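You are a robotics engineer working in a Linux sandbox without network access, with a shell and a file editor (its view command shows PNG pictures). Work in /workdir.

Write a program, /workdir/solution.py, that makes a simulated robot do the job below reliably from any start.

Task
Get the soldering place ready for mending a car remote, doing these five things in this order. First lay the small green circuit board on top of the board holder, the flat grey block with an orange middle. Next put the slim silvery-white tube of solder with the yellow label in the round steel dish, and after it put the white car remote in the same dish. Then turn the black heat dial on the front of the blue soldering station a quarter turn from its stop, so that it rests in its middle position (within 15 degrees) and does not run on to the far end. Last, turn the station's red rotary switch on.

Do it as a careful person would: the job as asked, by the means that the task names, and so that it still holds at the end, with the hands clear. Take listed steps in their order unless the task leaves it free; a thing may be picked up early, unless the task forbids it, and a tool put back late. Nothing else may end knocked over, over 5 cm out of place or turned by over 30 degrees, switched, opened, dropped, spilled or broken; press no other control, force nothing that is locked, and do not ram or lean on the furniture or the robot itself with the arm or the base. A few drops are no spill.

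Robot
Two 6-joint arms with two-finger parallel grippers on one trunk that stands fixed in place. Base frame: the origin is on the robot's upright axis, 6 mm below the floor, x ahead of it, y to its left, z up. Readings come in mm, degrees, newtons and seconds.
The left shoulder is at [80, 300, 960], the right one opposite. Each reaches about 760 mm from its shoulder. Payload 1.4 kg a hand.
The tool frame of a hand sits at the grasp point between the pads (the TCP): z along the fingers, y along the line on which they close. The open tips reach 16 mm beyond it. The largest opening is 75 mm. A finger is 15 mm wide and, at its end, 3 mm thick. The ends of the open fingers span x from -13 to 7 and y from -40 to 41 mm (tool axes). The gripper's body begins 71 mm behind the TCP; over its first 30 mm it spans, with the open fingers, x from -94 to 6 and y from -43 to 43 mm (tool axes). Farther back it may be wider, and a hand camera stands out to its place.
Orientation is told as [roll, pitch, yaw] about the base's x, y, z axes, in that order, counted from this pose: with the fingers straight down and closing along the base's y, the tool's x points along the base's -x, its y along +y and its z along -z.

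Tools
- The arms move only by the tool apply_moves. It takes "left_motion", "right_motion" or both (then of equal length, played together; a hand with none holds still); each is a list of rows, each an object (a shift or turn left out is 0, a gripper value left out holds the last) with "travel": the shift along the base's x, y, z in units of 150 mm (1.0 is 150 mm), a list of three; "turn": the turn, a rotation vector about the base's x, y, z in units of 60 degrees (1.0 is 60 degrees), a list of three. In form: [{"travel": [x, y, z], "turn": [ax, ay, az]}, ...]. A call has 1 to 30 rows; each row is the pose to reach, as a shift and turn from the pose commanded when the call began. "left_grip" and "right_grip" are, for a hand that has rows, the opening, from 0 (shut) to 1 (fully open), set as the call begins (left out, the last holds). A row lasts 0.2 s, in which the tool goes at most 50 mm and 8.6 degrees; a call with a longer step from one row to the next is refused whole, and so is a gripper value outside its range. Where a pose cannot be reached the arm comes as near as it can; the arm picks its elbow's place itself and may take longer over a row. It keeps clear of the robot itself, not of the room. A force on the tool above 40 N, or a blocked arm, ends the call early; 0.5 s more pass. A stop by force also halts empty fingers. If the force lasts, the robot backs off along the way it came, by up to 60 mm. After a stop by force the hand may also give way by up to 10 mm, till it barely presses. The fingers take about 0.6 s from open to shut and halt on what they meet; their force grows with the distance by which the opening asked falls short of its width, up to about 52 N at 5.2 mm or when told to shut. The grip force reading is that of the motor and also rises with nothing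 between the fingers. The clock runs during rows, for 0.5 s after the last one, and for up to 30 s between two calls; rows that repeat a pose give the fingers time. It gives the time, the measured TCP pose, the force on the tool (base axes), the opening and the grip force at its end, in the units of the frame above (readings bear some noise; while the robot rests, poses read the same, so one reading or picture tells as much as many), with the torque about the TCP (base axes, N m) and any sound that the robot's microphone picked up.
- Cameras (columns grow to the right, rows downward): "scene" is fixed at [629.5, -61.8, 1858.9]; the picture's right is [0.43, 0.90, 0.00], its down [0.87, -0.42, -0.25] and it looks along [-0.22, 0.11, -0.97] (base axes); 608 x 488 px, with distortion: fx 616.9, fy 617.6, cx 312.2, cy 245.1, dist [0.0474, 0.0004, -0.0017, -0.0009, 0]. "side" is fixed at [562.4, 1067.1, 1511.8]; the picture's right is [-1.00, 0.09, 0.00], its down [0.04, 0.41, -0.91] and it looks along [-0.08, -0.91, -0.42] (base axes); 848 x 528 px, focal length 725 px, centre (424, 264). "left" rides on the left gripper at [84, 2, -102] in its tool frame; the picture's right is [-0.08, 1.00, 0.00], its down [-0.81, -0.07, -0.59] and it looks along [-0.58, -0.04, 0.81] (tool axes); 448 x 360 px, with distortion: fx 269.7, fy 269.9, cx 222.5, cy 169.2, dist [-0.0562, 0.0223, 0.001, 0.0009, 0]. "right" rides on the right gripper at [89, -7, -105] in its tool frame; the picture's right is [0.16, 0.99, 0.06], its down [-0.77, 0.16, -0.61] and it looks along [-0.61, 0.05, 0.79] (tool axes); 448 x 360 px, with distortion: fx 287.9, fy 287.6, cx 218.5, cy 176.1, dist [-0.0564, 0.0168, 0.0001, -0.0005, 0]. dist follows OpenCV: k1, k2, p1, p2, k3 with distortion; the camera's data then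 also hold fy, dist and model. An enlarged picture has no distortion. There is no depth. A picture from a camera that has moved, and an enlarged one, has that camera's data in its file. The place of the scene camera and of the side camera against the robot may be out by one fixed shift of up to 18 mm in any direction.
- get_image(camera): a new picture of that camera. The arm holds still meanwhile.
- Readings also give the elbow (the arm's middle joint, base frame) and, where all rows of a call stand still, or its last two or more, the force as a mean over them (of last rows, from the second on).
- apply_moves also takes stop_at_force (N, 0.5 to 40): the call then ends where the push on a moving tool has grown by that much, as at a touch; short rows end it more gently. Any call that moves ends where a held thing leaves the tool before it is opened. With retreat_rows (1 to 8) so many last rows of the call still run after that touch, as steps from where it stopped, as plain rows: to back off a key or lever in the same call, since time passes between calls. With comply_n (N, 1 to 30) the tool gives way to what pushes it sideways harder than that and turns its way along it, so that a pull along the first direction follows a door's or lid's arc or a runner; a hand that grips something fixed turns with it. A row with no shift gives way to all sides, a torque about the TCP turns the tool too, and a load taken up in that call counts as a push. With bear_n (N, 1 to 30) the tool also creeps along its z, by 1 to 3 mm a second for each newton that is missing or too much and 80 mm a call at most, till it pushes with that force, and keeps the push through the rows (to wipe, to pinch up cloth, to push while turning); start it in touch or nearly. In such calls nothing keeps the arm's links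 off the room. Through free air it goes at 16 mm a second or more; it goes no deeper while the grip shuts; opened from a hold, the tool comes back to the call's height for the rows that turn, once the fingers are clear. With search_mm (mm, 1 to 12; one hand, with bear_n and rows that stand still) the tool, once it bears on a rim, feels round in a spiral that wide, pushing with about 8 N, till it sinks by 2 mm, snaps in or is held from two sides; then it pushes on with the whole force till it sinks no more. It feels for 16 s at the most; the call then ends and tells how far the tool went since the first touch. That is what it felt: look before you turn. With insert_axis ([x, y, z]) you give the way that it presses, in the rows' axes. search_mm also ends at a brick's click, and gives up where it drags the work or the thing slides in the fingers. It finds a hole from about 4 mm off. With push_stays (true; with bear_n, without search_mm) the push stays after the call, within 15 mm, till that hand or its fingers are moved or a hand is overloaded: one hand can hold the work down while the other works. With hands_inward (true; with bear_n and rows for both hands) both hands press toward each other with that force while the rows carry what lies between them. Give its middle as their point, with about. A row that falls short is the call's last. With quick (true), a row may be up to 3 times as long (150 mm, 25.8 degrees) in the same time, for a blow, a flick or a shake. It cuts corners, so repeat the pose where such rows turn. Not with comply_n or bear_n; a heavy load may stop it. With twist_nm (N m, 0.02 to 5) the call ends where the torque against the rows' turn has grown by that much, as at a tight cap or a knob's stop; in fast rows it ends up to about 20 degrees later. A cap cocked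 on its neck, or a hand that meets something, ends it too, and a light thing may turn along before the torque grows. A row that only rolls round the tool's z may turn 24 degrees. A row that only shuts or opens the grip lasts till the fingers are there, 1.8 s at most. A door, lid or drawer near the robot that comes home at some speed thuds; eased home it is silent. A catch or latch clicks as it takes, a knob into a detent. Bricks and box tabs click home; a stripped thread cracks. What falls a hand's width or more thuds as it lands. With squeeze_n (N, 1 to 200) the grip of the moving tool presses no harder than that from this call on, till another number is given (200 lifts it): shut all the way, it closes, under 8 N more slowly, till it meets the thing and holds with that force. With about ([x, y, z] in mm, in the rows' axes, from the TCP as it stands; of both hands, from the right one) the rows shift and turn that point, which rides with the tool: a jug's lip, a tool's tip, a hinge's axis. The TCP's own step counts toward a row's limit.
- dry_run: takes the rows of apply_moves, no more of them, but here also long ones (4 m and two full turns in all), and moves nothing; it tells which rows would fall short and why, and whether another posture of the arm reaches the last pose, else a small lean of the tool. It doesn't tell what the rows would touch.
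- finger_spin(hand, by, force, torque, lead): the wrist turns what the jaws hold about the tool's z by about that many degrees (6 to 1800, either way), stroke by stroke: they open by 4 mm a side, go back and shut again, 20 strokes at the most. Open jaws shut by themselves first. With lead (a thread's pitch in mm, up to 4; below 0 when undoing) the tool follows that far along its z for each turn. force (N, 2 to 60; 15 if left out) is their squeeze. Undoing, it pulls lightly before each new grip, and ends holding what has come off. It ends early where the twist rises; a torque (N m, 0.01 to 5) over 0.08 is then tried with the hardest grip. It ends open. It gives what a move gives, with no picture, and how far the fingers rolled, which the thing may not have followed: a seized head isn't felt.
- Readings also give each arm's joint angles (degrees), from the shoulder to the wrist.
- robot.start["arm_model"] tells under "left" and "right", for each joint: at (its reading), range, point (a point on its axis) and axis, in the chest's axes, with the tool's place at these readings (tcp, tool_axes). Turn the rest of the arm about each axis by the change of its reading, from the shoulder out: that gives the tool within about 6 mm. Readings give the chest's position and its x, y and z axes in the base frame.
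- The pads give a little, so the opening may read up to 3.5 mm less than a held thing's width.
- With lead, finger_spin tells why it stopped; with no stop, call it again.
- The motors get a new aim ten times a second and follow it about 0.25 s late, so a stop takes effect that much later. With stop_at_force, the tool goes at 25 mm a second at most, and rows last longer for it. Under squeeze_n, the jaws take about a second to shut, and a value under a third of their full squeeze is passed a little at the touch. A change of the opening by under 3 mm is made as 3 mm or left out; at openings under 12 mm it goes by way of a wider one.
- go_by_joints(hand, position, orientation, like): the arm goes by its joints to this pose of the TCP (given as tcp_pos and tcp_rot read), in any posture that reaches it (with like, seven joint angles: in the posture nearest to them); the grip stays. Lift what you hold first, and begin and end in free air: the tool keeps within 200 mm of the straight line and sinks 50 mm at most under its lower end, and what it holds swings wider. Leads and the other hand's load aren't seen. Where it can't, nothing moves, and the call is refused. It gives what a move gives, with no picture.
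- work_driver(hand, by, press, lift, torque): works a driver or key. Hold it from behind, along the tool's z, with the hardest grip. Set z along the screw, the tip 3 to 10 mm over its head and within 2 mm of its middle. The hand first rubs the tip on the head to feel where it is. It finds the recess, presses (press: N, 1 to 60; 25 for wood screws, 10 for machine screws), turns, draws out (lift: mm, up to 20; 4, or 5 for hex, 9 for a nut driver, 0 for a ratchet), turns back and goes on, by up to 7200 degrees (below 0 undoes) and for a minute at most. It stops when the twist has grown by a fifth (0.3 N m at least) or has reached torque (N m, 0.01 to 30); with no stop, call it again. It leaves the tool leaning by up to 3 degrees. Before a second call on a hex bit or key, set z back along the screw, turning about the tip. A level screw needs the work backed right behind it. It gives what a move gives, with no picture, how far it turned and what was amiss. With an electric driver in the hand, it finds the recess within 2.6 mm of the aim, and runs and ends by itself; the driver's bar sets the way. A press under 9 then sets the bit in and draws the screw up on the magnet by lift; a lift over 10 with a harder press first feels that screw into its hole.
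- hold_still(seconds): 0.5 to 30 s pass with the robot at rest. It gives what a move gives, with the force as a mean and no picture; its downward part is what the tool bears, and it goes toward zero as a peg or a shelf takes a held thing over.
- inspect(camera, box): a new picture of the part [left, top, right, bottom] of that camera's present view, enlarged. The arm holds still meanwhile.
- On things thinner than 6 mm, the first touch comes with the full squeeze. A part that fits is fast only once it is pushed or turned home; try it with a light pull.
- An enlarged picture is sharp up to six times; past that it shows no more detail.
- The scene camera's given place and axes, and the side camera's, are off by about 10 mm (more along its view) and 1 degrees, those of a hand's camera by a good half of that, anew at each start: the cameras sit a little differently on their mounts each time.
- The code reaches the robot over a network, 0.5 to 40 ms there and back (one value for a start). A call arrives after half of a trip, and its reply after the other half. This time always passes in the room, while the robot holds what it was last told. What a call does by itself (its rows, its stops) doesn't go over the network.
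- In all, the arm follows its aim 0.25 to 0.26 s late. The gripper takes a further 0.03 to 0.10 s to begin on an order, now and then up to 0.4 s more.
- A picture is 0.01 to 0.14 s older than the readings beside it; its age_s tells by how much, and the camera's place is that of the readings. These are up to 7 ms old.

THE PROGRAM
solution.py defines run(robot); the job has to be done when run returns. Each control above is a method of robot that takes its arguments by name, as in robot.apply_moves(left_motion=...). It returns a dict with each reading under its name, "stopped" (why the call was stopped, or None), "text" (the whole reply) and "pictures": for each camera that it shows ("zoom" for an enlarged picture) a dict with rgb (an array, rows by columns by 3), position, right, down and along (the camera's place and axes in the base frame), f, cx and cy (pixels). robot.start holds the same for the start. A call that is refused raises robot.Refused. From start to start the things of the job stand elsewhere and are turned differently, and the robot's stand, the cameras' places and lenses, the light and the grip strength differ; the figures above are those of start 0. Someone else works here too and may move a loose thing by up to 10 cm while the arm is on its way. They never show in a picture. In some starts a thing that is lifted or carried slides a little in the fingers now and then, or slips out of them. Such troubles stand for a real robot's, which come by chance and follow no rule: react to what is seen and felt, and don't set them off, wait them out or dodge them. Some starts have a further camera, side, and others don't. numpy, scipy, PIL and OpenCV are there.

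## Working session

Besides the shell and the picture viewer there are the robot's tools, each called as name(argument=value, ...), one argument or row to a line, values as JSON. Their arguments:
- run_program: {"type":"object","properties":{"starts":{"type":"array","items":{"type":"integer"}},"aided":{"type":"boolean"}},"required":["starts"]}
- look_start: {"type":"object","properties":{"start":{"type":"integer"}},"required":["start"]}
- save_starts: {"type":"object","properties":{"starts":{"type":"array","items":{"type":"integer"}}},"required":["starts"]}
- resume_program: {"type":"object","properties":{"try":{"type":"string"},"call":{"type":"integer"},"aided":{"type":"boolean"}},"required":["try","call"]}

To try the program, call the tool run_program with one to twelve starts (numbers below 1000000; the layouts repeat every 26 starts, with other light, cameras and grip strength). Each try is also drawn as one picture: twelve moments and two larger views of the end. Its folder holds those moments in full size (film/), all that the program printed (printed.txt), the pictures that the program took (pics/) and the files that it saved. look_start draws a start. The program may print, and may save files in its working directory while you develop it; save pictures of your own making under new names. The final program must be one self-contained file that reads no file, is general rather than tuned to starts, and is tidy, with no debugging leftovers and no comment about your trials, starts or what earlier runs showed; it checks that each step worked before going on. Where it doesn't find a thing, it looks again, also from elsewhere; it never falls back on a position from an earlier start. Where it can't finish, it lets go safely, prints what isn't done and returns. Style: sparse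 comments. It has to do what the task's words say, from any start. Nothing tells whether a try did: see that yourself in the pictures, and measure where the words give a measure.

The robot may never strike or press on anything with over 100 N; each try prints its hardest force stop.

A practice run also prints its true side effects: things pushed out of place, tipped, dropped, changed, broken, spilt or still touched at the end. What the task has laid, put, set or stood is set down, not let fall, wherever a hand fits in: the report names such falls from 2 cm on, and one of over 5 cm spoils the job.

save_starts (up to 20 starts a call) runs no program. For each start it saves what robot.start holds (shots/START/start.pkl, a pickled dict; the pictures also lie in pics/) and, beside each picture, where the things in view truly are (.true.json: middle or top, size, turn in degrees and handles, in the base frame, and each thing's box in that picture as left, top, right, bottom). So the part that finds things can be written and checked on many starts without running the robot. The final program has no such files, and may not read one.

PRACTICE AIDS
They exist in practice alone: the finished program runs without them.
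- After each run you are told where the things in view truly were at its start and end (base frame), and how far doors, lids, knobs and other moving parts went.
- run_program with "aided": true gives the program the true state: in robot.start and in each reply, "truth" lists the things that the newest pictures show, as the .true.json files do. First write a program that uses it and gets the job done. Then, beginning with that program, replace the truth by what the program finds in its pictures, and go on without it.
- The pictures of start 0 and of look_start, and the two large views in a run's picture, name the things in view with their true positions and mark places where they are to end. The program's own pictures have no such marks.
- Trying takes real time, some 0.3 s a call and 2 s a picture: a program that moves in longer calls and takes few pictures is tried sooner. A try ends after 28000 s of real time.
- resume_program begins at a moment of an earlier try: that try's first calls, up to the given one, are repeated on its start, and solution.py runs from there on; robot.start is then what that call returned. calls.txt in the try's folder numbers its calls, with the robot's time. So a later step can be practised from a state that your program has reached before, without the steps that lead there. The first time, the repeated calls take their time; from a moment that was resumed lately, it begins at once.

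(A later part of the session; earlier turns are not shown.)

```bash
cd /workdir && cat src/a_core.py src/b_room.py
```

```text
"""Gets the soldering place ready: board on holder, solder and remote in dish, dial to middle, switch on.

Lengths are in mm and angles in degrees. Arms and cameras are first calibrated against each other by
matching the bench's wood grain between their pictures; all later work is done in that common frame.
"""
import itertools
from collections import namedtuple

import cv2
import numpy as np
from scipy import ndimage
from scipy.optimize import least_squares, minimize
from scipy.spatial.transform import Rotation

SIDES = {"left": 1, "right": -1}
UP = np.array([0.0, 0.0, 1.0])
TOOL_DOWN = np.diag([-1.0, 1.0, -1.0])
UPPER_ARM, FOREARM, WRIST, HAND, FINGER_OFFSET, ELBOW_BEND = 264.0, 252.2, 74.0, 166.3, 44.0, 13.76
JOINT_LOW = np.array([-148.0, -88, 2, -88, 2, -118])
JOINT_HIGH = np.array([173.0, 118, 175, 88, 178, 118])
JOINT_LAG = np.array([0.17, 0.7, 0.42, 0.42, 0.22, 0.22])
JOINT_SLACK = np.array([0.05, 0.08, 0.08, 0.1, 0.1, 0.2])
JOINT_EASE = np.array([0.1, 0.12, 0.25, 0.45, 0.6, 0.0])
SHOULDER_UP = np.array([0.0, -1, 0, 0, 0, 0])
FULL_GAP, TIP = 75.0, 16.0
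BENCH_GUESS = 900.0
WOOD_TINT = np.array([0.0, 0.145, 0.215])


class Trouble(Exception):
    """A step cannot be finished."""


# ---------------------------------------------------------------- geometry

def turn(vector):
    return Rotation.from_rotvec(np.array(vector, float), degrees=True).as_matrix()


def about(axis, angle):
    c, s = np.cos(np.radians(angle)), np.sin(np.radians(angle))
    k = "xyz".index(axis)
    i, j = (k + 1) % 3, (k + 2) % 3
    m = np.zeros(np.shape(angle) + (3, 3))
    m[..., k, k], m[..., i, i], m[..., j, j], m[..., i, j], m[..., j, i] = 1, c, c, -s, s
    return m


def turn_between(start, end):
    return Rotation.from_matrix(end @ start.T).as_rotvec(degrees=True)


def unit(vectors):
    return vectors / np.linalg.norm(vectors, axis=-1, keepdims=True)


def heading(angle):
    return about("z", angle)[..., 0]


def bearing(vector):
    return np.degrees(np.arctan2(vector[1], vector[0]))


def wrap(angle, period=360.0):
    return (angle + period / 2) % period - period / 2


def hand_axes(head, lean, roll=0.0, bank=0.0):
    """Tool axes with the fingers leaning from straight down toward the heading."""
    return about("z", head) @ about("x", bank) @ about("y", -lean) @ TOOL_DOWN @ about("z", roll)


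def arm_base(sign):
    return np.array([60.0, 300.0 * sign, 960.0])


def forward(sign, q):
    axes = about("z", -sign * q[..., 0])
    point = arm_base(sign) + 20 * axes[..., 0]
    for angle, length in ((q[..., 1], UPPER_ARM), (q[..., 2] - ELBOW_BEND, FOREARM), (q[..., 3] + ELBOW_BEND, WRIST)):
        axes = axes @ about("y", angle)
        point = point + length * axes[..., 2]
    axes = axes @ about("x", -sign * (q[..., 4] - 90)) @ about("z", -sign * q[..., 5])
    return point + axes @ [FINGER_OFFSET, 0, HAND], axes


def inverse(sign, point, axes):
    """Joint angles of one or many tool poses, and the reach that is left over."""
    x, z = axes[..., 0], axes[..., 2]
    wrist = point - FINGER_OFFSET * x - HAND * z - arm_base(sign)
    head = np.arctan2(wrist[..., 1], wrist[..., 0])
    c, s = np.cos(head), np.sin(head)
    pitch = np.arctan2(z[..., 0] * c + z[..., 1] * s, z[..., 2])
    out = np.hypot(wrist[..., 0], wrist[..., 1]) - 20 - WRIST * np.sin(pitch)
    up = wrist[..., 2] - WRIST * np.cos(pitch)
    span = np.hypot(out, up)
    bend = np.arccos(np.clip((span ** 2 - UPPER_ARM ** 2 - FOREARM ** 2) / (2 * UPPER_ARM * FOREARM), -1, 0.998))
    shoulder = np.arctan2(out, up) - np.arctan2(FOREARM * np.sin(bend), UPPER_ARM + FOREARM * np.cos(bend))
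    level = np.stack([np.cos(pitch) * c, np.cos(pitch) * s, -np.sin(pitch)], -1)
    roll = np.arctan2(np.sum(np.cross(level, x) * z, -1), np.sum(level * x, -1))
    swing = np.arcsin(np.clip(z[..., 1] * c - z[..., 0] * s, -1, 1))
    q = np.stack([-sign * head, shoulder, bend, wrap(pitch - shoulder - bend, 2 * np.pi), sign * swing, -sign * roll], -1)
    return np.degrees(q) + [0, 0, ELBOW_BEND, -ELBOW_BEND, 90, 0], UPPER_ARM + FOREARM - span


def joint_error(fit, q):
    """True minus read joint angles: fixed offsets, and sag that grows with the lever of the arm's weight."""
    wrist = 0.12 * np.sin(np.radians(q[..., 1] + q[..., 2] + q[..., 3]))
    elbow = wrist + 0.48 * np.sin(np.radians(q[..., 1] + q[..., 2] - ELBOW_BEND))
    shoulder = elbow + 0.78 * np.sin(np.radians(q[..., 1]))
    none = np.zeros_like(wrist)
    return fit[:6] + np.stack([none, fit[6] * shoulder, fit[7] * elbow, fit[8] * wrist, none, none], -1)


def true_pose(sign, fit, q, point, axes):
    read_point, read_axes = forward(sign, q)
    real_point, real_axes = forward(sign, q + joint_error(fit, q))
    return point + real_point - read_point, real_axes @ read_axes.T @ axes


def between(start, end, step, angle):
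    shift, twist = end[0] - start[0], turn_between(start[1], end[1])
    count = int(max(np.linalg.norm(shift) / step, np.linalg.norm(twist) / angle)) + 1
    return [(start[0] + shift * k / count, turn(twist * k / count) @ start[1]) for k in range(1, count)] + [end]


def box_corners(*spans):
    return np.array(list(itertools.product(*spans)), float)


# ---------------------------------------------------------------- pictures

class View:
    """An undistorted picture and its camera; axes holds right, down and along as columns."""

    def __init__(self, picture, enlarged=False):
        self.lens = np.array([[picture["f"], 0, picture["cx"]],
                              [0, picture.get("fy", picture["f"]), picture["cy"]], [0, 0, 1.0]])
        self.rgb = np.ascontiguousarray(picture["rgb"], np.uint8)
        self.size = np.array(self.rgb.shape[1::-1])
        if picture.get("dist") is not None:
            maps = cv2.initUndistortRectifyMap(self.lens, np.array(picture["dist"], float), None, self.lens,
                                               tuple(self.size), cv2.CV_32FC1)
            self.rgb = cv2.remap(self.rgb, *maps, cv2.INTER_LINEAR, borderMode=cv2.BORDER_REPLICATE)
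        self.enlarged, self.hidden = enlarged, np.zeros(self.rgb.shape[:2], bool)
        self.tone = self.wood = None
        self.place = np.array(picture["position"], float)
        self.axes = Rotation.from_matrix(np.c_[picture["right"], picture["down"], picture["along"]]).as_matrix()

    def moved(self, change):
        view = object.__new__(View)
        view.__dict__.update(self.__dict__, place=self.place + change[:3], axes=turn(change[3:6]) @ self.axes)
        return view

    def project(self, points):
        seen = (points - self.place) @ self.axes @ self.lens.T
        return seen[..., :2] / np.maximum(seen[..., 2:], 1e-3)

    def shows(self, points, border=2):
        pixels = self.project(points)
        return np.all((pixels > border) & (pixels < self.size - 1 - border), -1)

    def rays(self, pixels):
        return np.insert(np.asarray(pixels, float), 2, 1, -1) @ np.linalg.inv(self.lens).T @ self.axes.T

    def pixels(self):
        return np.dstack(np.meshgrid(*map(np.arange, self.size)))

    def steep(self):
        return unit(self.rays(self.pixels()))[..., 2] < -0.28

    def on_level(self, pixels, height):
        rays = self.rays(pixels)
        return self.place + rays * (height - self.place[2]) / rays[..., 2:]

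    def plan(self, image, corner, shape, cell):
        """The image laid onto a level plane (rows along x, columns along y), and where it reaches."""
        warp = self.lens @ self.axes.T @ np.c_[[0, cell, 0], [cell, 0, 0], corner - self.place]
        flags = cv2.INTER_LINEAR | cv2.WARP_INVERSE_MAP
        inside = cv2.warpPerspective(np.full(image.shape[:2], 255, np.uint8), warp, shape[::-1], flags=flags) == 255
        ahead = warp[2, 0] * np.arange(shape[1]) + warp[2, 1] * np.arange(shape[0])[:, None] + warp[2, 2] > 0
        return cv2.warpPerspective(image, warp, shape[::-1], flags=flags), inside & ahead


def blur(image, sigma):
    return cv2.GaussianBlur(image.astype(np.float32), (0, 0), sigma)


def disc(radius):
    size = 2 * max(int(round(radius)), 1) + 1
    return cv2.getStructuringElement(cv2.MORPH_ELLIPSE, (size, size))


def morph(mask, operation, radius):
    return cv2.morphologyEx(mask.astype(np.uint8), operation, disc(radius)) > 0


def largest(mask):
    parts, _ = ndimage.label(mask)
    return parts == np.bincount(parts.ravel(), mask.ravel()).argmax()


def tones(rgb, sigma=1.0):
    """Log brightness, log red over green and log green over blue."""
    logs = np.log(blur(rgb, sigma) + 4)
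    return np.dstack([logs.mean(2), logs[..., 0] - logs[..., 1], logs[..., 1] - logs[..., 2]])


def wood_mask(tone, wood):
    off = tone - wood
    return (np.hypot(off[..., 1], off[..., 2]) < 0.14) & (off[..., 0] > -0.8) & (off[..., 0] < 0.45)


def grain(brightness, mask, fine, coarse):
    """Band-passed texture of even contrast within the mask."""
    weight = mask.astype(np.float32)

    def smooth(image, sigma):
        return blur(image * weight, sigma) / np.maximum(blur(weight, sigma), 1e-3)

    band = smooth(brightness, fine) - smooth(brightness, coarse)
    band -= smooth(band, coarse)
    return weight * band / np.sqrt(smooth(band * band, 2 * coarse) + 0.004 ** 2)


class GrainMap:
    """The bench's wood grain as the scene camera sees it; places a hand camera by matching its picture."""

    CORNER, SHAPE, PATCH = np.array([280.0, -600.0]), (640, 1120), 360

    def __init__(self, views, height):
        self.height = height
        middle = np.zeros(self.SHAPE, bool)
        middle[180:460, 200:950] = True
        self.texture, count = np.zeros(self.SHAPE + (2,), np.float32), np.zeros(self.SHAPE, np.float32)
        plans = [view.plan(tones(view.rgb), np.r_[self.CORNER, height], self.SHAPE, 1.0) for view in views]
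        self.wood = np.median(np.concatenate([tone[inside & middle] for tone, inside in plans]), 0)
        for tone, inside in plans:
            mask = morph(morph(inside & wood_mask(tone, self.wood), cv2.MORPH_CLOSE, 1), cv2.MORPH_ERODE, 3)
            self.texture += np.dstack([grain(tone[..., 0], mask, 2.3, 8), grain(tone[..., 0], mask, 1.0, 5)])
            count += mask
        self.texture = np.dstack([self.texture / np.maximum(count, 1)[..., None], count > 0]).astype(np.float32)

    def cut(self, corner, count, cell):
        start = corner[:2] - self.CORNER
        return cv2.warpAffine(self.texture, np.array([[cell, 0, start[1]], [0, cell, start[0]]]), (count, count),
                              flags=cv2.INTER_LINEAR | cv2.WARP_INVERSE_MAP)

    def wood_in(self, view, tone):
        """The wood's tone in a hand camera's view."""
        pixels = view.pixels()[view.steep()]
        spots = (view.on_level(pixels, self.height)[:, :2] - self.CORNER).T
        samples = tone[view.steep()][ndimage.map_coordinates(self.texture[..., 2], spots, order=0) > 0]
        if len(samples) < 3000:
            return self.wood
        warmth = samples[:, 1] + samples[:, 2]
        return np.median(samples[warmth > np.percentile(warmth, 80) - 0.17], 0)

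    def balance(self, view):
        """Gives the view its wood mask, and tones without colour cast and told against the wood nearby."""
        tone = tones(view.rgb)
        wood = self.wood if view.enlarged else self.wood_in(view, tone)
        view.wood = morph(wood_mask(tone, wood), cv2.MORPH_CLOSE, 1)
        mask = morph(view.wood, cv2.MORPH_ERODE, 3)
        tone = tone - wood
        tone[..., 0] -= blur(tone[..., 0] * mask, 25) / (blur(mask, 25) + 0.01)
        view.tone = tone + WOOD_TINT * np.clip((wood[1] + wood[2]) / WOOD_TINT.sum(), 1, 2) ** 0.5
        return view

    def locate(self, view, wide):
        """The view at its true place and bench points that it matched, or None."""
        mask = morph(view.wood & view.steep() & ~view.hidden, cv2.MORPH_ERODE, 3)
        image = np.dstack([tones(view.rgb, 0.6)[..., 0], mask]).astype(np.float32)
        corner = np.r_[view.place[:2] + 160 * heading(bearing(view.axes[:, 2]))[:2] - self.PATCH / 2, self.height]
        found = [self.align(view, image, corner, guess, 0) for guess in self.guesses(view, image, corner, wide)]
        best = max(found, key=lambda f: f[1] * np.sqrt(len(f[2])))
        change, likeness, points = self.align(view, image, corner, best[0], 1)
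        self.last = best[1], likeness, len(points)  #DEV
        if best[1] < 0.55 or likeness < 0.4 or len(points) < 2500:
            return None
        return view.moved(change), points[np.random.default_rng(0).choice(len(points), 24)]

    def guesses(self, view, image, corner, wide):
        count, reach = self.PATCH // 3, 22 if wide else 5
        texture = self.cut(corner - 3 * reach, count + 2 * reach, 3.0)[..., 0].copy()
        angles = np.arange(-7.5, 8, 2.5) if wide else [-1.5, 0, 1.5]
        found = []
        for change in itertools.product([0.0], [0.0], [-18, -6, 6, 18] if wide else [0], angles, angles, angles):
            change = np.array(change)
            if np.linalg.norm(change[3:]) > 9.5:
                continue
            seen, inside = view.moved(change).plan(image, corner, (count, count), 3.0)
            inside &= seen[..., 1] > 0.99
            score = cv2.matchTemplate(texture, grain(seen[..., 0], inside, 0.8, 8 / 3), cv2.TM_CCORR)
            change[:2] = 3 * (np.array(np.unravel_index(score.argmax(), score.shape)) - reach)
            found.append((score.max() / np.sqrt(inside.sum() + 100), change))
        return [change for _, change in sorted(found, key=lambda f: -f[0])[:8 if wide else 3]]

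    def align(self, view, image, corner, change, level):
        cell, fine, coarse = ((3.0, 2.4, 8), (1.5, 1.3, 5))[level]
        count = int(self.PATCH / cell)
        known = self.cut(corner, count, cell)
        prior = np.diag([0.025] * 3 + [0.25] * 3)
        for _ in range(15):
            moved = view.moved(change)
            seen, mask = moved.plan(image, corner, (count, count), cell)
            mask &= (seen[..., 1] > 0.99) & (known[..., 2] > 0.99)
            seen = grain(seen[..., 0], mask, fine / cell, coarse / cell)
            mask = morph(mask, cv2.MORPH_ERODE, 1)
            points = corner + cell * np.insert(np.argwhere(mask), 2, 0, 1)
            if len(points) * cell ** 2 < 2000:
                return change, 0.0, points
            slope = np.dstack(np.gradient((seen + known[..., level]) / 2, cell))[mask]
            ray = points - moved.place
            slope = np.c_[slope, -np.sum(slope * ray[:, :2], 1) / ray[:, 2]]
            jacobian = np.c_[slope, np.radians(np.cross(ray, slope))]
            error = (seen - known[..., level])[mask]
            weighted = jacobian.T / (1 + error ** 2)
            change = change + 1.4 * np.linalg.solve(weighted @ jacobian + prior, weighted @ error - prior @ change)
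        return change, np.corrcoef(seen[mask], known[..., level][mask])[0, 1], points




# ---------------------------------------------------------------- clearance

def finger_balls(gap):
    """Balls (x, y, z, radius in tool axes) that cover both fingers."""
    slices = [(14, -5, 4, 1.7, 3), (8, -9.5, 4, 2.3, 3), (0, -16, 3.5, 3, 4), (-9, -22, 3, 4, 4), (-19, -30, 2, 5.2, 4),
              (-32, -42, 0, 7.5, 4), (-50, -84, -4, 11, 6)]
    return np.array([[x, side * (gap / 2 + radius), z, radius] for z, low, high, radius, count in slices
                     for x in np.linspace(low, high, count) for side in (-1, 1)])


def body_balls(mount):
    """Balls that cover the gripper's plate, its motors and the camera on its rod."""
    camera = mount.place - 17 * mount.axes[:, 2]
    balls = [[x, y, -73, 10] for x in np.linspace(-87, -1, 5) for y in np.linspace(-34, 34, 4)]
    balls += [[-FINGER_OFFSET, 0, z, 30] for z in (-100, -125, -150, -175)] + [[-80, 0, -96, 16]]
    return np.array(balls + [[x, camera[1], camera[2], 7] for x in np.linspace(0, camera[0] - 20, 6)] + [[*camera, 16.5]])


class Room:
    """What stands on the bench, as named upright blocks: a map of distances to the ground plan, and a top."""

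    CELL = 2.0
    CORNER, SHAPE = np.array([100.0, -760.0]), (450, 760)

    def __init__(self, bench):
        self.bench, self.blocks = bench, {}
        self.front = np.zeros(2)

    def draw(self, outline):
        cells = np.round(8 * (outline[:, 1::-1] - self.CORNER[::-1]) / self.CELL).astype(np.int32)
        return cv2.fillConvexPoly(np.zeros(self.SHAPE, np.uint8), cv2.convexHull(cells), 1, shift=3) > 0

    def put(self, name, mask, top):
        outside, inside = (cv2.distanceTransform(part.astype(np.uint8), cv2.DIST_L2, 5) for part in (~mask, mask))
        self.blocks[name] = self.CELL * (np.minimum(outside, 1e3) - inside), top

    def enter(self, thing):
        hull = thing.hull()
        self.put(thing.name, self.draw(hull), hull[:, 2].max())
        if thing.hollow:
            self.put(thing.name, self.draw(hull) & (self.blocks[thing.name][0] > -7), hull[:, 2].max())

    def read(self, view, known=()):
        """Finds the bench's front edge and takes each unknown thing to be about as high as it is wide."""
        layers = np.dstack([tones(view.rgb), view.wood]).astype(np.float32)
        layers, seen = view.plan(layers, np.r_[self.CORNER, self.bench], self.SHAPE, self.CELL)
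        wood = seen & (layers[..., 3] > 0.5)
        top = largest(morph(morph(wood, cv2.MORPH_CLOSE, 3), cv2.MORPH_OPEN, 6))
        self.find_front(top)
        dark = blur(layers[..., 0] * top, 70) / (blur(top, 70) + 1e-6) - layers[..., 0]
        yellow = blur(layers[..., 2] - layers[..., 1], 1.5)
        inland = self.inland(self.CORNER + self.CELL * np.moveaxis(np.indices(self.SHAPE), 0, -1))
        strange = seen & (inland > 16) & (~wood | (dark > 0.33) | (yellow > np.median(yellow[top]) + 0.08))
        unseen = ~seen & (inland > 70)
        for thing in known:
            hull = thing.hull()
            height = np.ptp(hull[:, 2])
            self.enter(thing)
            strange &= ~morph(self.draw(view.on_level(view.project(hull), self.bench)), cv2.MORPH_DILATE, 3 + height / 8)
            unseen &= self.blocks[thing.name][0] > 2 * height
        strange = morph(strange | unseen, cv2.MORPH_CLOSE, 6)
        width = 2 * self.CELL * cv2.distanceTransform(strange.astype(np.uint8), cv2.DIST_L2, 5)
        for name, least, height in (("leads", 4, 5), ("small things", 22, 38), ("large things", 52, 70), ("machines", 120, 185)):
            reach = self.CELL * cv2.distanceTransform((width < least).astype(np.uint8), cv2.DIST_L2, 5)
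            self.put(name, strange & (reach < 0.7 * least), self.bench + height)

    def find_front(self, top):
        columns = np.flatnonzero(top.any(0))
        x, y = (self.CORNER + self.CELL * np.c_[top.argmax(0)[columns], columns]).T
        lines = [np.polyfit(y[[i, j]], x[[i, j]], 1) for i, j in itertools.combinations(range(0, len(x), 25), 2)]
        self.front = max(lines, key=lambda line: np.sum(np.abs(np.polyval(line, y) - x) < 4) * (abs(line[0]) < 0.4))

    def inland(self, points):
        return points[..., 0] - np.polyval(self.front, points[..., 1])

    def distance(self, points, without=()):
        nearest = np.full(points.shape[:-1], 1e3) if "bench" in without else points[..., 2] - self.bench
        cells = np.round((points[..., :2] - self.CORNER) / self.CELL).astype(int)
        cells = np.ravel_multi_index((cells[..., 0], cells[..., 1]), self.SHAPE, mode="clip")
        for name, (distances, top) in self.blocks.items():
            if name not in without:
                nearest = np.minimum(nearest, block_distance(distances.ravel()[cells], points[..., 2] - top))
        return nearest

    def clearance(self, arm, point, axes, gap, touching=(), without=()):
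        """The hand's least distance from the room; fingers and load may meet the blocks named in touching."""
        middles, radii = arm.balls(point, axes, gap)
        fine = radii < 6
        return np.minimum((self.distance(middles[..., fine, :], (*touching, *without)) - radii[fine]).min(-1),
                          (self.distance(middles[..., ~fine, :], without) - radii[~fine]).min(-1))


def block_distance(aside, above):
    return np.where((aside > 0) & (above > 0), np.hypot(aside, above), np.maximum(aside, above))
```

```bash
cd /workdir && cat src/c_arm.py
```

```text
# ---------------------------------------------------------------- arms

class Arm:
    """One arm, moved by true poses. fit: 6 joint offsets, 3 sags, the camera's shift and turn on its mount."""

    def __init__(self, robot, side):
        self.robot, self.side, self.sign = robot, side, SIDES[side]
        self.fit, self.shift = np.zeros(15), np.zeros(3)
        self.lags = JOINT_LAG.copy()
        self.load = np.zeros((0, 4))
        self.parked = self.adrift = False
        self.read(robot.start)
        self.command = point, axes = self.reading
        self.mount = View(robot.start["pictures"][side])
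        self.mount.place, self.mount.axes = (self.mount.place - point) @ axes, axes.T @ self.mount.axes

    def read(self, reply):
        side = self.side
        angles = Rotation.from_euler("xyz", reply[side + "_tcp_rot"], degrees=True)
        self.reading = np.array(reply[side + "_tcp_pos"], float), angles.as_matrix() @ TOOL_DOWN
        self.q = np.delete(np.array(reply[side + "_joint angles"], float), 2)
        self.gap = reply[side + "_finger_gap"]

    def pose(self):
        point, axes = true_pose(self.sign, self.fit, self.q, *self.reading)
        return point + self.shift, axes

    def joints(self, point, axes):
        """The joint readings at a true pose."""
        q = inverse(self.sign, point - self.shift, axes)[0]
        return q - joint_error(self.fit, q - self.fit[:6])

    def lead(self):
        return inverse(self.sign, *self.command)[0] - self.joints(*self.pose())

    def reaches(self, point, axes, spare=4.0, margin=3.0):
        q = self.joints(point, axes)
        within = np.all((q > JOINT_LOW + margin) & (q < JOINT_HIGH - margin), -1) & (q[..., 2] > ELBOW_BEND + 6)
        return within & (inverse(self.sign, point - self.shift, axes)[1] > spare)

    def balls(self, point, axes, gap):
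        """Middles and radii of balls that cover fingers, load, hand and wrist at one or many poses."""
        balls = np.r_[finger_balls(gap), self.load, body_balls(self.mount)]
        middles = point[..., None, :] + balls[:, :3] @ np.swapaxes(axes, -1, -2)
        wrist = point - FINGER_OFFSET * axes[..., 0] - HAND * axes[..., 2]
        across = unit(np.cross(UP, wrist - arm_base(self.sign)))
        outer = unit(np.cross(axes[..., 2], across))
        motors = np.stack([wrist + 35 * outer, wrist + 65 * outer, wrist - WRIST * np.cross(across, outer)], -2)
        return np.concatenate([middles, motors], -2), np.r_[balls[:, 3], 35, 37, 42]

    def play(self, path, gap=None, **options):
        """Runs through commanded joint angles, one row each. False if the robot cut the motion short."""
        poses = [forward(self.sign, np.clip(q, JOINT_LOW + 0.5, JOINT_HIGH - 0.5)) for q in path]
        rows = [row for start, end in zip([self.command] + poses, poses) for row in between(start, end, 48, 8.4)]
        if gap is not None:
            options[self.side + "_grip"] = float(np.clip(gap / FULL_GAP, 0, 1))
        self.parked = False
        for first in range(0, len(rows), 30):
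            part = rows[first:first + 30]
            options[self.side + "_motion"] = [{"travel": ((point - self.command[0]) / 150).tolist(),
                                               "turn": (turn_between(self.command[1], axes) / 60).tolist()}
                                              for point, axes in part]
            reply = self.robot.apply_moves(**options)
            self.read(reply)
            if reply["stopped"] or "out of reach" in reply["text"]:
                self.command, self.adrift = self.reading, True
                return False
            self.command = part[-1]
        return True

    def follow(self, path, **options):
        """Runs through wanted joint readings, leading each moving joint by the lag that its friction causes."""
        last, held = self.joints(*self.pose()), inverse(self.sign, *self.command)[0]
        way, rows = np.zeros(6), []
        for q in path:
            moving = np.abs(q - last) > JOINT_SLACK
            way, last = np.where(moving, np.sign(q - last), way), np.where(moving, q, last)
            rows.append(np.where(way == 0, held, q + way * self.lags))
        return self.play(rows + rows[-1:], **options)

    def glide(self, *poses, step=20.0, **options):
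        """Straight lines through true poses."""
        starts = [self.pose()] + list(poses)
        rows = [row for start, end in zip(starts, poses) for row in between(start, end, step, min(step, 7.0))]
        return self.follow([self.joints(*row) for row in rows], **options)

    def rise(self, height, **options):
        point, axes = self.pose()
        if self.reaches(point + height * UP, axes, 1, 1):
            return self.glide((point + height * UP, axes), step=12, **options)
        angle = np.degrees(height / np.linalg.norm(point - arm_base(self.sign)))
        return self.follow(self.joints(point, axes) + np.linspace(0, angle, 6)[1:, None] * SHOULDER_UP, **options)

    def travel(self, room, point, axes, gap=None, margin=16.0):
        """By the joints to a true pose, with the shoulder raised wherever the way is not clear."""
        if self.adrift:
            self.rise(40)
            self.anchor()
        start, end = inverse(self.sign, *self.pose())[0], inverse(self.sign, point, axes)[0]
        points, frames = forward(self.sign, np.linspace(start, end, 11))
        count = 10 * max(np.linalg.norm(np.diff(points, axis=0), axis=1).max() / 32,
                         max(np.linalg.norm(turn_between(a, b)) for a, b in zip(frames, frames[1:])) / 7.5)
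        path, lifts = np.linspace(start, end, int(count) + 2), np.arange(26.0)
        clear = room.clearance(self, *forward(self.sign, path[:, None] + lifts[:, None] * SHOULDER_UP), max(self.gap, gap or 0))
        taper = 6.0 * np.arange(len(path))
        needed = np.minimum(margin, np.minimum(clear[0, 0] + taper, clear[-1, 0] + taper[::-1]))
        lift = ndimage.maximum_filter1d(lifts[(np.minimum(clear, needed[:, None]) - 0.1 * lifts).argmax(1)], 3)
        lift = np.minimum(np.maximum.accumulate(lift), np.maximum.accumulate(lift[::-1])[::-1])
        if lift.max() > 8: print('   travel lift', lift.max(), 'clear', clear[np.arange(len(path)), lift.astype(int)].min().round())  #DEV
        path = self.joints(*forward(self.sign, np.r_[path + lift[:, None] * SHOULDER_UP, [end]]))
        if not self.follow(np.r_[path[:1], path], gap=gap):
            return False
        if np.any(np.abs(self.lead()) > 2.5 * JOINT_LAG + 0.5):
            print('   strayed', self.lead())  #DEV
            self.anchor()
            return self.glide((point, axes))
        return True

    def settle(self, point, axes, within=1.0, tries=4):
        """Nudges the joints, the light ones first, until friction no longer keeps the tool off the point."""
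        for _ in range(tries):
            now, error, lead = self.joints(*self.pose()), point - self.pose()[0], self.lead()
            if np.linalg.norm(error) > 4: print('      settle', error.round(1))  #DEV
            if np.linalg.norm(error) < within:
                break
            levers = (forward(self.sign, now + np.diag(JOINT_EASE))[0] - forward(self.sign, now)[0]).T
            change = JOINT_EASE * (levers.T @ np.linalg.solve(levers @ levers.T + 0.05 * np.eye(3), error))
            way = np.sign(change)
            nudged = change + way * np.maximum(way * lead, 0.6 * self.lags)
            self.play([now + np.where(np.abs(change) > 0.7 * JOINT_SLACK, nudged, lead)] * 2)

    def grip(self, gap, rows=3, **options):
        return self.play([inverse(self.sign, *self.command)[0]] * rows, gap=gap, **options)

    def relax(self):
        """Takes the push out of the joints."""
        self.play([self.joints(*self.pose())])

    def anchor(self):
        """In free air: makes the commanded pose known exactly."""
        point, axes = self.reading
        angles = Rotation.from_matrix(axes @ TOOL_DOWN).as_euler("xyz", degrees=True)
        self.adrift = False
        try:
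            self.read(self.robot.go_by_joints(hand=self.side, position=point.tolist(), orientation=angles.tolist(),
                                              like=np.insert(self.q, 2, 0).tolist()))
            self.command = point, axes
        except self.robot.Refused:
            print('   anchor refused')  #DEV
            self.command = self.reading

    def park(self, room):
        if self.parked:
            return
        self.shift = np.zeros(3)
        for _ in range(3):
            if self.pose()[0][2] < room.bench + 80:
                self.rise(room.bench + 100 - self.pose()[0][2])
            if self.travel(room, np.array([215.0, 500.0 * self.sign, BENCH_GUESS + 150]), hand_axes(52 * self.sign, 15), margin=35):
                break
        self.anchor()
        self.parked = True
```

```bash
cd /workdir && cat src/g_knobs.py src/h_run.py src/dev.py
```

```text
# ---------------------------------------------------------------- working the knobs

NEAR_PANEL = [Station.name, Dish.name, Tube.name, Remote.name, "leads"]


def crowding(clear):
    return np.where(clear < 3, 1e4, 0.5 * np.maximum(11 - clear, 0) ** 2)


class Stroke:
    """The directions from which an arm can pinch a knob's fin while that goes through some angles and places.

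    With an even quarter the fingers lie on the fin's faces, with an odd one on its ends.
    """

    HEADS, PITCHES = np.meshgrid(np.arange(-40, 41, 5.0), np.arange(12, 49, 1.5), indexing="ij")
    SWAY = np.add.outer([2.0, 0, 2], [1.5, 0.5, 0, 0.5, 1.5])
    BACK = 16.0

    def __init__(self, place, arm, knob, quarter, angles, offsets, unfinished):
        station = place.station
        self.arm, self.knob, self.dish, self.ends = arm, knob, place.dish, quarter % 2
        self.span, self.middle = (knob.thickness, knob.length)[self.ends], station.point(knob.middle)
        self.unfinished, self.way = unfinished, offsets[-1] - offsets[0]
        fin = about("x", angles - 90 * quarter)[:, None, None]
        z = hand_axes(self.HEADS, 90 - self.PITCHES)[..., 2] + 0 * fin[..., 2]
        y = unit(unit(fin[..., 1] - z * np.sum(z * fin[..., 1], -1, keepdims=True)) + unit(np.cross(fin[..., 2], z)))
        x = np.cross(y, z)
        lead = np.maximum(-7 * x[..., :1], 6 * x[..., :1]) + (self.span / 2 + 2) * np.abs(y[..., :1])
        local = knob.middle + [4.5 - Knob.FRONT, 0, 0] + z * ((8 - lead) / z[..., :1] - TIP)
        self.points = station.point(local) + offsets[:, None, None]
        self.axes = about("z", station.yaw) @ np.stack([x, y, z], -1)
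        tilt, rake = np.degrees(np.arcsin([np.abs(y[..., 0]), -x[..., 0]]))
        tilt[0] += 8 * (not self.ends)
        self.usable = (tilt < (34, 23)[self.ends]) & (rake > -25) & (rake < 43 - 18 * np.abs(x[..., 1]))
        self.usable &= arm.reaches(self.points, self.axes, 3, 2)
        points, axes = self.points[self.usable], self.axes[self.usable]
        middles, radii = arm.balls(points, axes, self.span + 14)
        middles, self.radii = middles[:, radii > 6], np.tile(radii[radii > 6], 2)
        self.middles = np.concatenate([middles, middles - self.BACK * axes[:, None, :, 2]], 1)
        clear = place.room.distance(self.middles, NEAR_PANEL) - self.radii
        stretch = np.maximum(14 - inverse(arm.sign, points, axes)[1], 0)
        self.costs = (0.04, 0.08)[self.ends] * np.maximum(tilt - (15, 8)[self.ends], 0) ** 2 + 1e4 * ~self.usable
        self.costs[self.usable] += crowding(clear.min(1)) + 0.15 * stretch ** 2

    def totals(self, dish_foot):
        """The least cost of getting to each step in each direction."""
        off = self.middles - dish_foot
        clear = block_distance(np.hypot(off[..., 0], off[..., 1]) - self.dish.size[0] / 2, off[..., 2] - self.dish.height)
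        totals = self.costs.copy()
        totals[self.usable] += crowding((clear - self.radii).min(1) - 1)
        for step in range(1, len(totals)):
            totals[step] += ndimage.grey_erosion(totals[step - 1], structure=-self.SWAY, mode="nearest")
        return totals + self.unfinished[:, None, None]

    def cost(self, dish_foot):
        return self.totals(dish_foot).min()

    def poses(self):
        totals = self.totals(self.dish.foot)
        steps = [np.unravel_index(totals.argmin(), totals.shape)]
        while steps[0][0]:
            step, head, pitch = steps[0]
            near = np.pad(totals[step - 1], ((1, 1), (2, 2)), constant_values=np.inf)[head:head + 3, pitch:pitch + 5]
            row, column = np.unravel_index((near + self.SWAY).argmin(), near.shape)
            steps.insert(0, (step - 1, head + row - 1, pitch + column - 2))
        print('   stroke', self.arm.side, self.knob.name, 'ends' * self.ends, totals.min().round(), [(int(self.HEADS[s[1:]]), int(self.PITCHES[s[1:]])) for s in steps])  #DEV
        return [(self.points[step], self.axes[step]) for step in steps]


class Panel:
    """Turns the knobs. Where the hand does not fit in or reach, it first shifts the dish or draws the station nearer."""

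    ON, LIMIT, KEEP_DISH, KEEP_STATION = 90.0, 2000.0, 42.0, 32.0

    def __init__(self, place):
        self.place, self.rig, self.station, self.dish = place, place.rig, place.station, place.dish
        self.displaced = {self.dish: np.zeros(3), self.station: np.zeros(3)}
        self.mover = Mover(place, place.dish)
        self.failures = np.zeros(2)

    def feasible(self, strokes):
        return [stroke for stroke in strokes if stroke.cost(np.zeros(3)) < self.LIMIT]

    def turns(self, knob, offset):
        strokes = []
        for quarter, arm in itertools.product(range(3), self.rig.arms):
            angles = np.linspace(knob.angle + (self.ON - knob.angle) * (0.09, 0.03)[quarter % 2], self.ON, 10)
            short = np.abs(angles - self.ON)
            unfinished = np.where(short < 0.36 * abs(self.ON - knob.angle), 0.05 * short ** 2, 1e4)
            unfinished += 30 * (quarter % 2) + 80 * self.failures[quarter % 2]
            if abs(angles[0] - 90 * quarter) < 110:
                strokes.append(Stroke(self.place, arm, knob, quarter, angles, offset[None], unfinished))
        return self.feasible(strokes)

    def drags(self, offset):
        strokes, offsets = [], np.linspace(0, 1, 4)[:, None] * offset
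        for knob, quarter, arm in itertools.product(self.station.knobs, range(-1, 3), self.rig.arms):
            already_set = knob is self.station.dial and knob.angle > 45
            unfinished = np.r_[[1e4] * 3, 40 * already_set]
            if abs(knob.angle - 90 * quarter) < 110:
                strokes.append(Stroke(self.place, arm, knob, quarter, np.full(4, knob.angle), offsets, unfinished))
        return self.feasible(strokes)

    def plan_room(self):
        """The cheapest offsets of dish and station with which the knobs can be turned."""
        knobs = [knob for knob in self.station.knobs if knob.angle != self.ON]
        lengths, angles = np.r_[[[0, 0]], box_corners([20, 38, 60, 80, 100, 130], range(0, 360, 30))].T
        shifts = lengths[:, None] * heading(angles)
        must_return = np.linalg.norm(shifts + self.displaced[self.dish], axis=1) > self.KEEP_DISH - 3
        efforts = np.r_[0, (35 + 0.4 * lengths + 90 * must_return + 0.3 * self.mover.shift_costs(shifts).min((0, 2)))[1:]]
        best = self.LIMIT, None, None
        for distance, aside in [(0, 0), *itertools.product(range(20, 101, 10), (-15, 10))]:
            pull, effort = -distance * heading(aside), (45 + 1.2 * distance) * (distance > 0)
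            if effort > best[0]:
                break
            if distance and self.place.room.distance(self.station.hull() + pull, ["bench", *NEAR_PANEL]).min() < 8:
                continue
            groups = [self.turns(knob, pull) for knob in knobs] + ([self.drags(pull)] if distance else [])
            floors = [min((stroke.cost(np.zeros(3)) for stroke in group), default=np.inf) for group in groups]
            apart = self.place.aside(self.station, self.dish.foot + shifts - pull) - self.dish.size[0] / 2
            for k in np.argsort(efforts):
                total = effort + efforts[k] + sum(floors) + crowding(apart[k] - 8) * (distance + k > 0)
                for group, floor in zip(groups, floors):
                    if total < best[0]:
                        total += min(stroke.cost(self.dish.foot + shifts[k]) for stroke in group) - floor
                if total < best[0]:
                    best = total, shifts[k], pull
        print('room', *[v is not None and np.round(v) for v in best])  #DEV
        if best[1] is None:
            raise Trouble("no hand can get at the station's knobs")
        return best[1:]

    def track(self, action, *arguments):
        """Runs an action and notes how far it has displaced dish and station."""
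        before = {thing: thing.hull().mean(0) for thing in self.displaced}
        action(*arguments)
        if self.dish not in self.place.survey(self.dish):
            self.place.seek(self.dish)
        for thing in self.displaced:
            self.displaced[thing] += (thing.hull().mean(0) - before[thing]) * [1, 1, 0]
        print('   displaced', *[v[:2].round() for v in self.displaced.values()], 'yaw', round(self.station.yaw))  #DEV

    def read(self, arm, reach):
        middle = self.station.point(self.station.switch.middle / 2 + 18 * UP)
        view = self.rig.hand_view(arm, middle, 68)
        print('   truth', [(t['now'], t['pivot'], round(bearing(t['axis']))) for n, t in self.rig.robot.truth.items() if n.endswith(('heat dial', 'station switch'))])  #DEV
        return self.station.refine(view, reach)

    def read_angles(self, arm):
        angles = self.read(arm, 8.0)
        if angles is None:
            return False
        for knob, angle in zip(self.station.knobs, angles):
            knob.angle = 90.0 * round(angle / 90) if abs(wrap(angle, 90)) < 11 else angle
        return True

    def work(self, strokes):
        """Runs the best of some strokes, and reads the knobs' angles before and after it."""
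        stroke = min(strokes, key=lambda stroke: stroke.cost(self.dish.foot), default=None)
        if stroke is None or stroke.cost(self.dish.foot) > self.LIMIT:
            return
        arm, knob, poses, angle, wide = stroke.arm, stroke.knob, stroke.poses(), stroke.knob.angle, stroke.span + 13

        def pose(step, back=0.0, up=0.0):
            point, axes = poses[step]
            return point + self.station.point(knob.middle) - stroke.middle - back * axes[:, 2] + up * UP, axes

        if not arm.travel(self.place.room, *pose(0, 30, 40), gap=wide):
            return
        self.rig.placed_view(arm)
        if not self.read_angles(arm) or abs(knob.angle - angle) > 15:
            return
        if arm.glide(pose(0, Stroke.BACK, 20), pose(0, Stroke.BACK, 2), step=8) and self.read(arm, 3.0) is not None:
            if arm.glide(pose(0), step=5):
                arm.settle(*pose(0), 1.2, 2)
                arm.relax()
                arm.grip(0, 7, squeeze_n=(18, 30)[stroke.ends] + 8 * self.failures.sum())
        print('   pinched', arm.gap, (arm.pose()[0] - pose(0)[0]).round(1))  #DEV
        if not arm.adrift and stroke.span - 5 < arm.gap < wide - 2:
            arm.glide(*map(pose, range(1, len(poses))), step=6)
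            print('   worked', arm.gap, (arm.pose()[0] - pose(-1)[0]).round(1), turn_between(pose(-1)[1], arm.pose()[1]).round(1))  #DEV
            if stroke.way.any():
                self.station.origin = self.station.origin + (arm.pose()[0] - pose(0)[0]) * [1, 1, 0]
        arm.relax()
        arm.grip(wide + 3)
        point, axes = arm.pose()
        arm.glide((point - Stroke.BACK * axes[:, 2], axes), (point - 30 * axes[:, 2] + 35 * UP, axes), step=8)
        if self.read_angles(arm) and not stroke.way.any() and knob.angle != self.ON:
            self.failures[stroke.ends] += 1

    def turn_on(self, knob):
        """Brings a knob to a quarter turn from its stop."""
        self.failures[:] = 0
        for tries_left in range(10, -1, -1):
            if knob.angle == self.ON:
                return
            if not tries_left:
                raise Trouble(f"the {knob.name} does not turn")
            shift, pull = self.plan_room()
            if shift.any():
                self.track(self.mover.shift, shift)
            else:
                self.track(self.work, self.drags(pull) if pull.any() else self.turns(knob, pull))

    def tidy(self):
        """Puts back what had to be moved far."""
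        for _ in range(4):
            if np.linalg.norm(self.displaced[self.station]) > self.KEEP_STATION:
                ways = (self.drags(-share * self.displaced[self.station]) for share in (1.0, 0.85, 0.7, 0.5))
                self.track(self.work, next((strokes for strokes in ways if any(
                    stroke.cost(self.dish.foot) < 200 for stroke in strokes)), []))
        for _ in range(4):
            if np.linalg.norm(self.displaced[self.dish]) > self.KEEP_DISH:
                ways = box_corners(*[range(-24, 25, 8)] * 2, [0])
                costs = self.mover.shift_costs(ways - self.displaced[self.dish]).min((0, 2)) + 2 * np.linalg.norm(ways, axis=1)
                self.track(self.mover.shift, ways[costs.argmin()] - self.displaced[self.dish])
        for thing, offset in self.displaced.items():
            if np.linalg.norm(offset) > 48:
                raise Trouble(f"the {thing.name} is not back in its place")


# ---------------------------------------------------------------- the job

def run(robot):
    rig = Rig(robot)
    place = Workplace(rig)
    panel = Panel(place)
    steps = [("calibrating the cameras", rig.calibrate),
             ("the board on the holder", place.stow, place.board, place.holder),
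             ("the solder in the dish", place.stow, place.tube, place.dish),
             ("the remote in the dish", place.stow, place.remote, place.dish),
             ("the heat dial in its middle position", panel.turn_on, place.station.dial),
             ("the red switch on", panel.turn_on, place.station.switch)]
    for done, (_, action, *arguments) in enumerate(steps):
        if not attempt(action, *arguments):
            print("Not done:", ", ".join(step[0] for step in steps[done:]))
            break
        checkpoint(robot, panel, str(done))  #DEV
    attempt(panel.tidy)
    attempt(place.park)


def attempt(action, *arguments):
    try:
        action(*arguments)
    except Trouble as trouble:
        print("Gave up:", trouble)
        return False
    return True


# DEV harness
import pickle, time
np.set_printoptions(suppress=True, linewidth=200, precision=2)
class Rec:
    def __init__(s, robot):
        s.r = robot; s.start = robot.start; s.Refused = robot.Refused; s.log = [('start', {}, robot.start)]
        s.truth = {t['name']: t for t in robot.start.get('truth', [])}
    def __getattr__(s, name):
        def call(**kw):
            o = getattr(s.r, name)(**kw)
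            s.log.append((name, pickle.loads(pickle.dumps(kw)), o))
            s.truth.update({t['name']: t for t in o.get('truth') or []})
            extra = [l for l in o['text'].split('\n') if not l.startswith(('left_', 'right_', 'time', 'chest', 'stops so far', 'stopped in')) and 'joints allow' not in l]
            if name not in ('inspect', 'get_image') and (extra or o['stopped']): print('  !!', len(s.log) - 1, (o['stopped'] or '')[:90], *extra)
            return o
        return call
class _P(pickle.Pickler):
    def persistent_id(s, o):
        if isinstance(o, Rec): return 'ROBOT'
        n = getattr(o, '__name__', None) if callable(o) else None
        if isinstance(n, str) and globals().get(n) is o and getattr(o, '__module__', None) == Rec.__module__: return n
def checkpoint(robot, state, tag=''):
    print('checkpoint', tag, len(robot.log) - 1)
    _P(open(f'ckpt_{tag}.pkl', 'wb')).dump(state)
def restore(robot, path):
    class U(pickle.Unpickler):
        def persistent_load(s, n): return robot if n == 'ROBOT' else globals()[n]
    return U(open(path, 'rb')).load()
_main = globals().get('experiment') or run
def run(robot):
    rec = Rec(robot); t0 = time.process_time()
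    try: _main(rec)
    except Exception:
        import traceback; print('CRASH', traceback.format_exc()[-700:])
    finally:
        pickle.dump(rec.log, open('log.pkl', 'wb')); print('cpu', round(time.process_time() - t0))
        print('\n' * 3000)
```

```bash
cd /workdir && cat src/d_rig.py
```

```text
# ---------------------------------------------------------------- calibration

FINGERTIPS = np.array([[4.5, -38.7, 15.0], [4.5, 38.7, 15.0]])
SURVEY_POSES = [(440, 230, 0), (430, 330, -55), (520, 210, 25), (420, 70, 65), (560, 130, -15), (450, 170, -60)]


class Rig:
    """The robot with its arms and cameras in one calibrated frame."""

    SCENE_SPREAD = np.r_[9, 9, 22, [0.8] * 3, 9]
    ARM_SPREAD = np.r_[1.4, 1.2, 1.2, 2.2, 1.6, 1.6, [0.7] * 3, 5, 3.5, 6, [0.4] * 3]

    def __init__(self, robot):
        self.robot = robot
        self.arms = [Arm(robot, side) for side in SIDES]
        self.overview = View(robot.start["pictures"]["scene"])
        self.scene_fit = np.zeros(7)
        self.matches, self.tips = [], {}
        self.tiles, self.map = [], None

    @property
    def bench(self):
        return BENCH_GUESS + self.scene_fit[6]

    def picture(self, camera, box=None):
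        if box is None:
            return View(self.robot.get_image(camera=camera)["pictures"][camera])
        return View(self.robot.inspect(camera=camera, box=[int(edge) for edge in box])["pictures"]["zoom"], True)

    def scene_view(self, point=None, radius=0.0):
        scene = self.overview.moved(self.scene_fit)
        box = np.r_[0, 0, scene.size] if point is None else box_around(scene, point, radius)
        return self.map.balance(self.picture("scene", box).moved(self.scene_fit))

    def scene_tiles(self):
        size = self.overview.size
        corners = [size * start for start in itertools.product([0, 0.45], repeat=2)]
        return [self.picture("scene", np.r_[corner, corner + 0.55 * size]) for corner in corners]

    def mounted(self, arm, view):
        """The view, put where the arm's camera is now."""
        mount, view = arm.mount.moved(arm.fit[9:]), view.moved(np.zeros(6))
        point, axes = arm.pose()
        view.place, view.axes = point + axes @ mount.place, axes @ mount.axes
        return view

    def hand_view(self, arm, point=None, radius=0.0):
        box = None if point is None else box_around(self.mounted(arm, arm.mount), point, radius)
        view = self.mounted(arm, self.picture(arm.side, box))
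        view.hidden = finger_mask(view, arm, 2.0 if arm in self.tips else 7.0)
        return self.map.balance(view)

    def placed_view(self, arm):
        """A hand picture that also renews the arm's calibration where the grain can be matched."""
        view = self.hand_view(arm)
        placed = self.match(arm, view, False)
        if placed is None:
            return view
        self.adjust([arm], False)
        arm.shift = np.zeros(3)
        view, tool = self.mounted(arm, view), arm.pose()[0]
        arm.shift = np.clip(placed.place + placed.axes @ view.axes.T @ (tool - view.place) - tool, -2, 2)
        return self.mounted(arm, view)

    def match(self, arm, view, wide):
        found = self.map.locate(view, wide)
        if found is None: print('   match', arm.side, wide, np.round(getattr(self.map, 'last', 0), 2), found and np.r_[found[0].place - view.place, turn_between(view.axes, found[0].axes)].round(1))  #DEV
        if found is None:
            return None
        placed, points = found
        pixels = placed.project(points)
        tool = placed.axes @ view.axes.T @ (arm.pose()[0] - view.place)
        wobbles = [np.r_[0.7 * axis, 0, 0, 0] for axis in np.eye(3)]
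        wobbles += [np.r_[tool - turn(0.22 * axis) @ tool, 0.22 * axis] for axis in np.eye(3)]
        spread = np.array([(placed.moved(wobble).project(points) - pixels).ravel() for wobble in wobbles])
        weight = np.linalg.inv(np.linalg.cholesky(spread.T @ spread + 0.6 ** 2 * np.eye(pixels.size)))
        in_scene = self.overview.moved(self.scene_fit).project(points)
        self.matches.append((arm, arm.q, arm.reading, pixels, in_scene, weight))
        return placed

    def adjust(self, arms, with_scene):
        """Least squares over all matches for the arms' errors and, if asked, the scene camera and bench height."""
        def split(values):
            return (values[-7:] if with_scene else self.scene_fit), dict(zip(arms, values[:15 * len(arms)].reshape(-1, 15)))

        def errors(values):
            scene_fit, fits = split(values)
            scene = self.overview.moved(scene_fit)
            mounts = {arm: arm.mount.moved(fit[9:]) for arm, fit in fits.items()}
            parts = [scene_fit / self.SCENE_SPREAD] + [fit / self.ARM_SPREAD for fit in fits.values()]
            parts += [(mounts[arm].project(FINGERTIPS) - self.tips[arm]).ravel() / 0.5 for arm in arms if arm in self.tips]
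            for arm, q, reading, pixels, in_scene, weight in self.matches:
                if arm in fits:
                    point, axes = true_pose(arm.sign, fits[arm], q, *reading)
                    points = scene.on_level(in_scene, BENCH_GUESS + scene_fit[6])
                    error = weight @ (mounts[arm].project((points - point) @ axes) - pixels).ravel()
                    parts.append(error / (1 + error @ error / 60) ** 0.25)
            return np.concatenate(parts)

        start = np.concatenate([arm.fit for arm in arms] + [self.scene_fit] * with_scene)
        self.scene_fit, fits = split(least_squares(errors, start, method="lm", ftol=1e-5).x)
        for arm, fit in fits.items():
            arm.fit = fit

    def survey_poses(self, arm):
        for x, y, aside in SURVEY_POSES:
            point = np.array([x, y * arm.sign, self.bench + 120])
            axes = hand_axes(bearing(point - arm_base(arm.sign)) + aside * arm.sign, np.arange(5.0, 60, 2))
            usable = arm.reaches(point, axes, 10, 5)
            if usable.any():
                yield point, axes[usable.argmax()]

    def redraw_map(self):
        self.map = GrainMap([tile.moved(self.scene_fit) for tile in self.tiles], self.bench)

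    def calibrate(self):
        room = Room(self.bench)
        for arm in self.arms:
            arm.park(room)
        self.tiles = self.scene_tiles()
        self.redraw_map()
        room.read(self.scene_view())
        for arm in self.arms:
            views, matched = [], 0
            for pose in self.survey_poses(arm):
                arm.travel(room, *pose, gap=FULL_GAP, margin=40)
                views.append(self.hand_view(arm))
                if (matched >= 2 and self.match(arm, views[-1], False)) or self.match(arm, views[-1], True):
                    matched += 1
                    self.adjust(self.arms, True)
                    self.redraw_map()
            arm.park(room)
            if matched < 2:
                raise Trouble(f"the {arm.side} hand's camera does not recognise the bench")
            tips = find_fingertips(views, arm.mount)
            if tips is not None:
                self.tips[arm] = tips
        self.adjust(self.arms, True)
        self.redraw_map()
        print('scene', self.scene_fit.round(1), len(self.tips))  #DEV


def box_around(view, point, radius):
    half = radius * view.lens[0, 0] / np.linalg.norm(point - view.place) / view.size[1]
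    half = view.size * np.clip(half, 0.085, 0.49)
    middle = np.clip(view.project(point), half, view.size - half)
    return np.r_[middle - half, middle + half]


def finger_mask(view, arm, margin):
    """The pixels that the fingers, their plate and their load hide in their own camera."""
    point, axes = arm.pose()
    fingers, body = finger_balls(arm.gap), body_balls(arm.mount)
    levels = np.unique(fingers[:, 2])
    groups = [fingers[np.isin(fingers[:, 2], pair) & (side * fingers[:, 1] > 0)]
              for pair in zip(levels, levels[1:]) for side in (-1, 1)] + [body[body[:, 2] > -80], arm.load]
    ring = heading(np.arange(0.0, 360, 45)) @ view.axes.T
    mask = np.zeros(view.rgb.shape[:2], np.uint8)
    for balls in filter(len, groups):
        rim = point + balls[:, None, :3] @ axes.T + (balls[:, None, 3:] + margin) * ring
        cv2.fillConvexPoly(mask, cv2.convexHull(np.round(view.project(rim.reshape(-1, 3))).astype(np.int32)), 1)
    return mask > 0


def find_fingertips(views, mount):
    """Pixels of the open fingers' ends, which stay dark in all views while the bench behind them changes."""
    bright = np.percentile([view.rgb[..., 0] / np.percentile(view.rgb[..., 0], 70) for view in views], 65, axis=0)
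    bright = cv2.resize(blur(bright, 0.5), None, fx=4, fy=4, interpolation=cv2.INTER_CUBIC)
    expected = mount.project(FINGERTIPS)
    outward = np.cross(np.r_[expected[1] - expected[0], 0], UP)[:2]
    outward /= np.linalg.norm(outward)
    pixels = (np.dstack(np.meshgrid(*map(np.arange, bright.shape[::-1]))) - 1.5) / 4
    tips = []
    for guess in expected:
        near = np.linalg.norm(pixels - guess + 15 * outward, axis=2) < 50
        finger = pixels[largest(near & morph(bright < np.percentile(bright[near], [2, 55]).mean(), cv2.MORPH_OPEN, 3))]
        tips.append(finger[finger @ outward > np.max(finger @ outward) - 3].mean(0))
    off = tips - expected
    return np.array(tips) if np.abs(off).max() < 32 and abs((off[0] - off[1]) @ outward) < 5 else None
```

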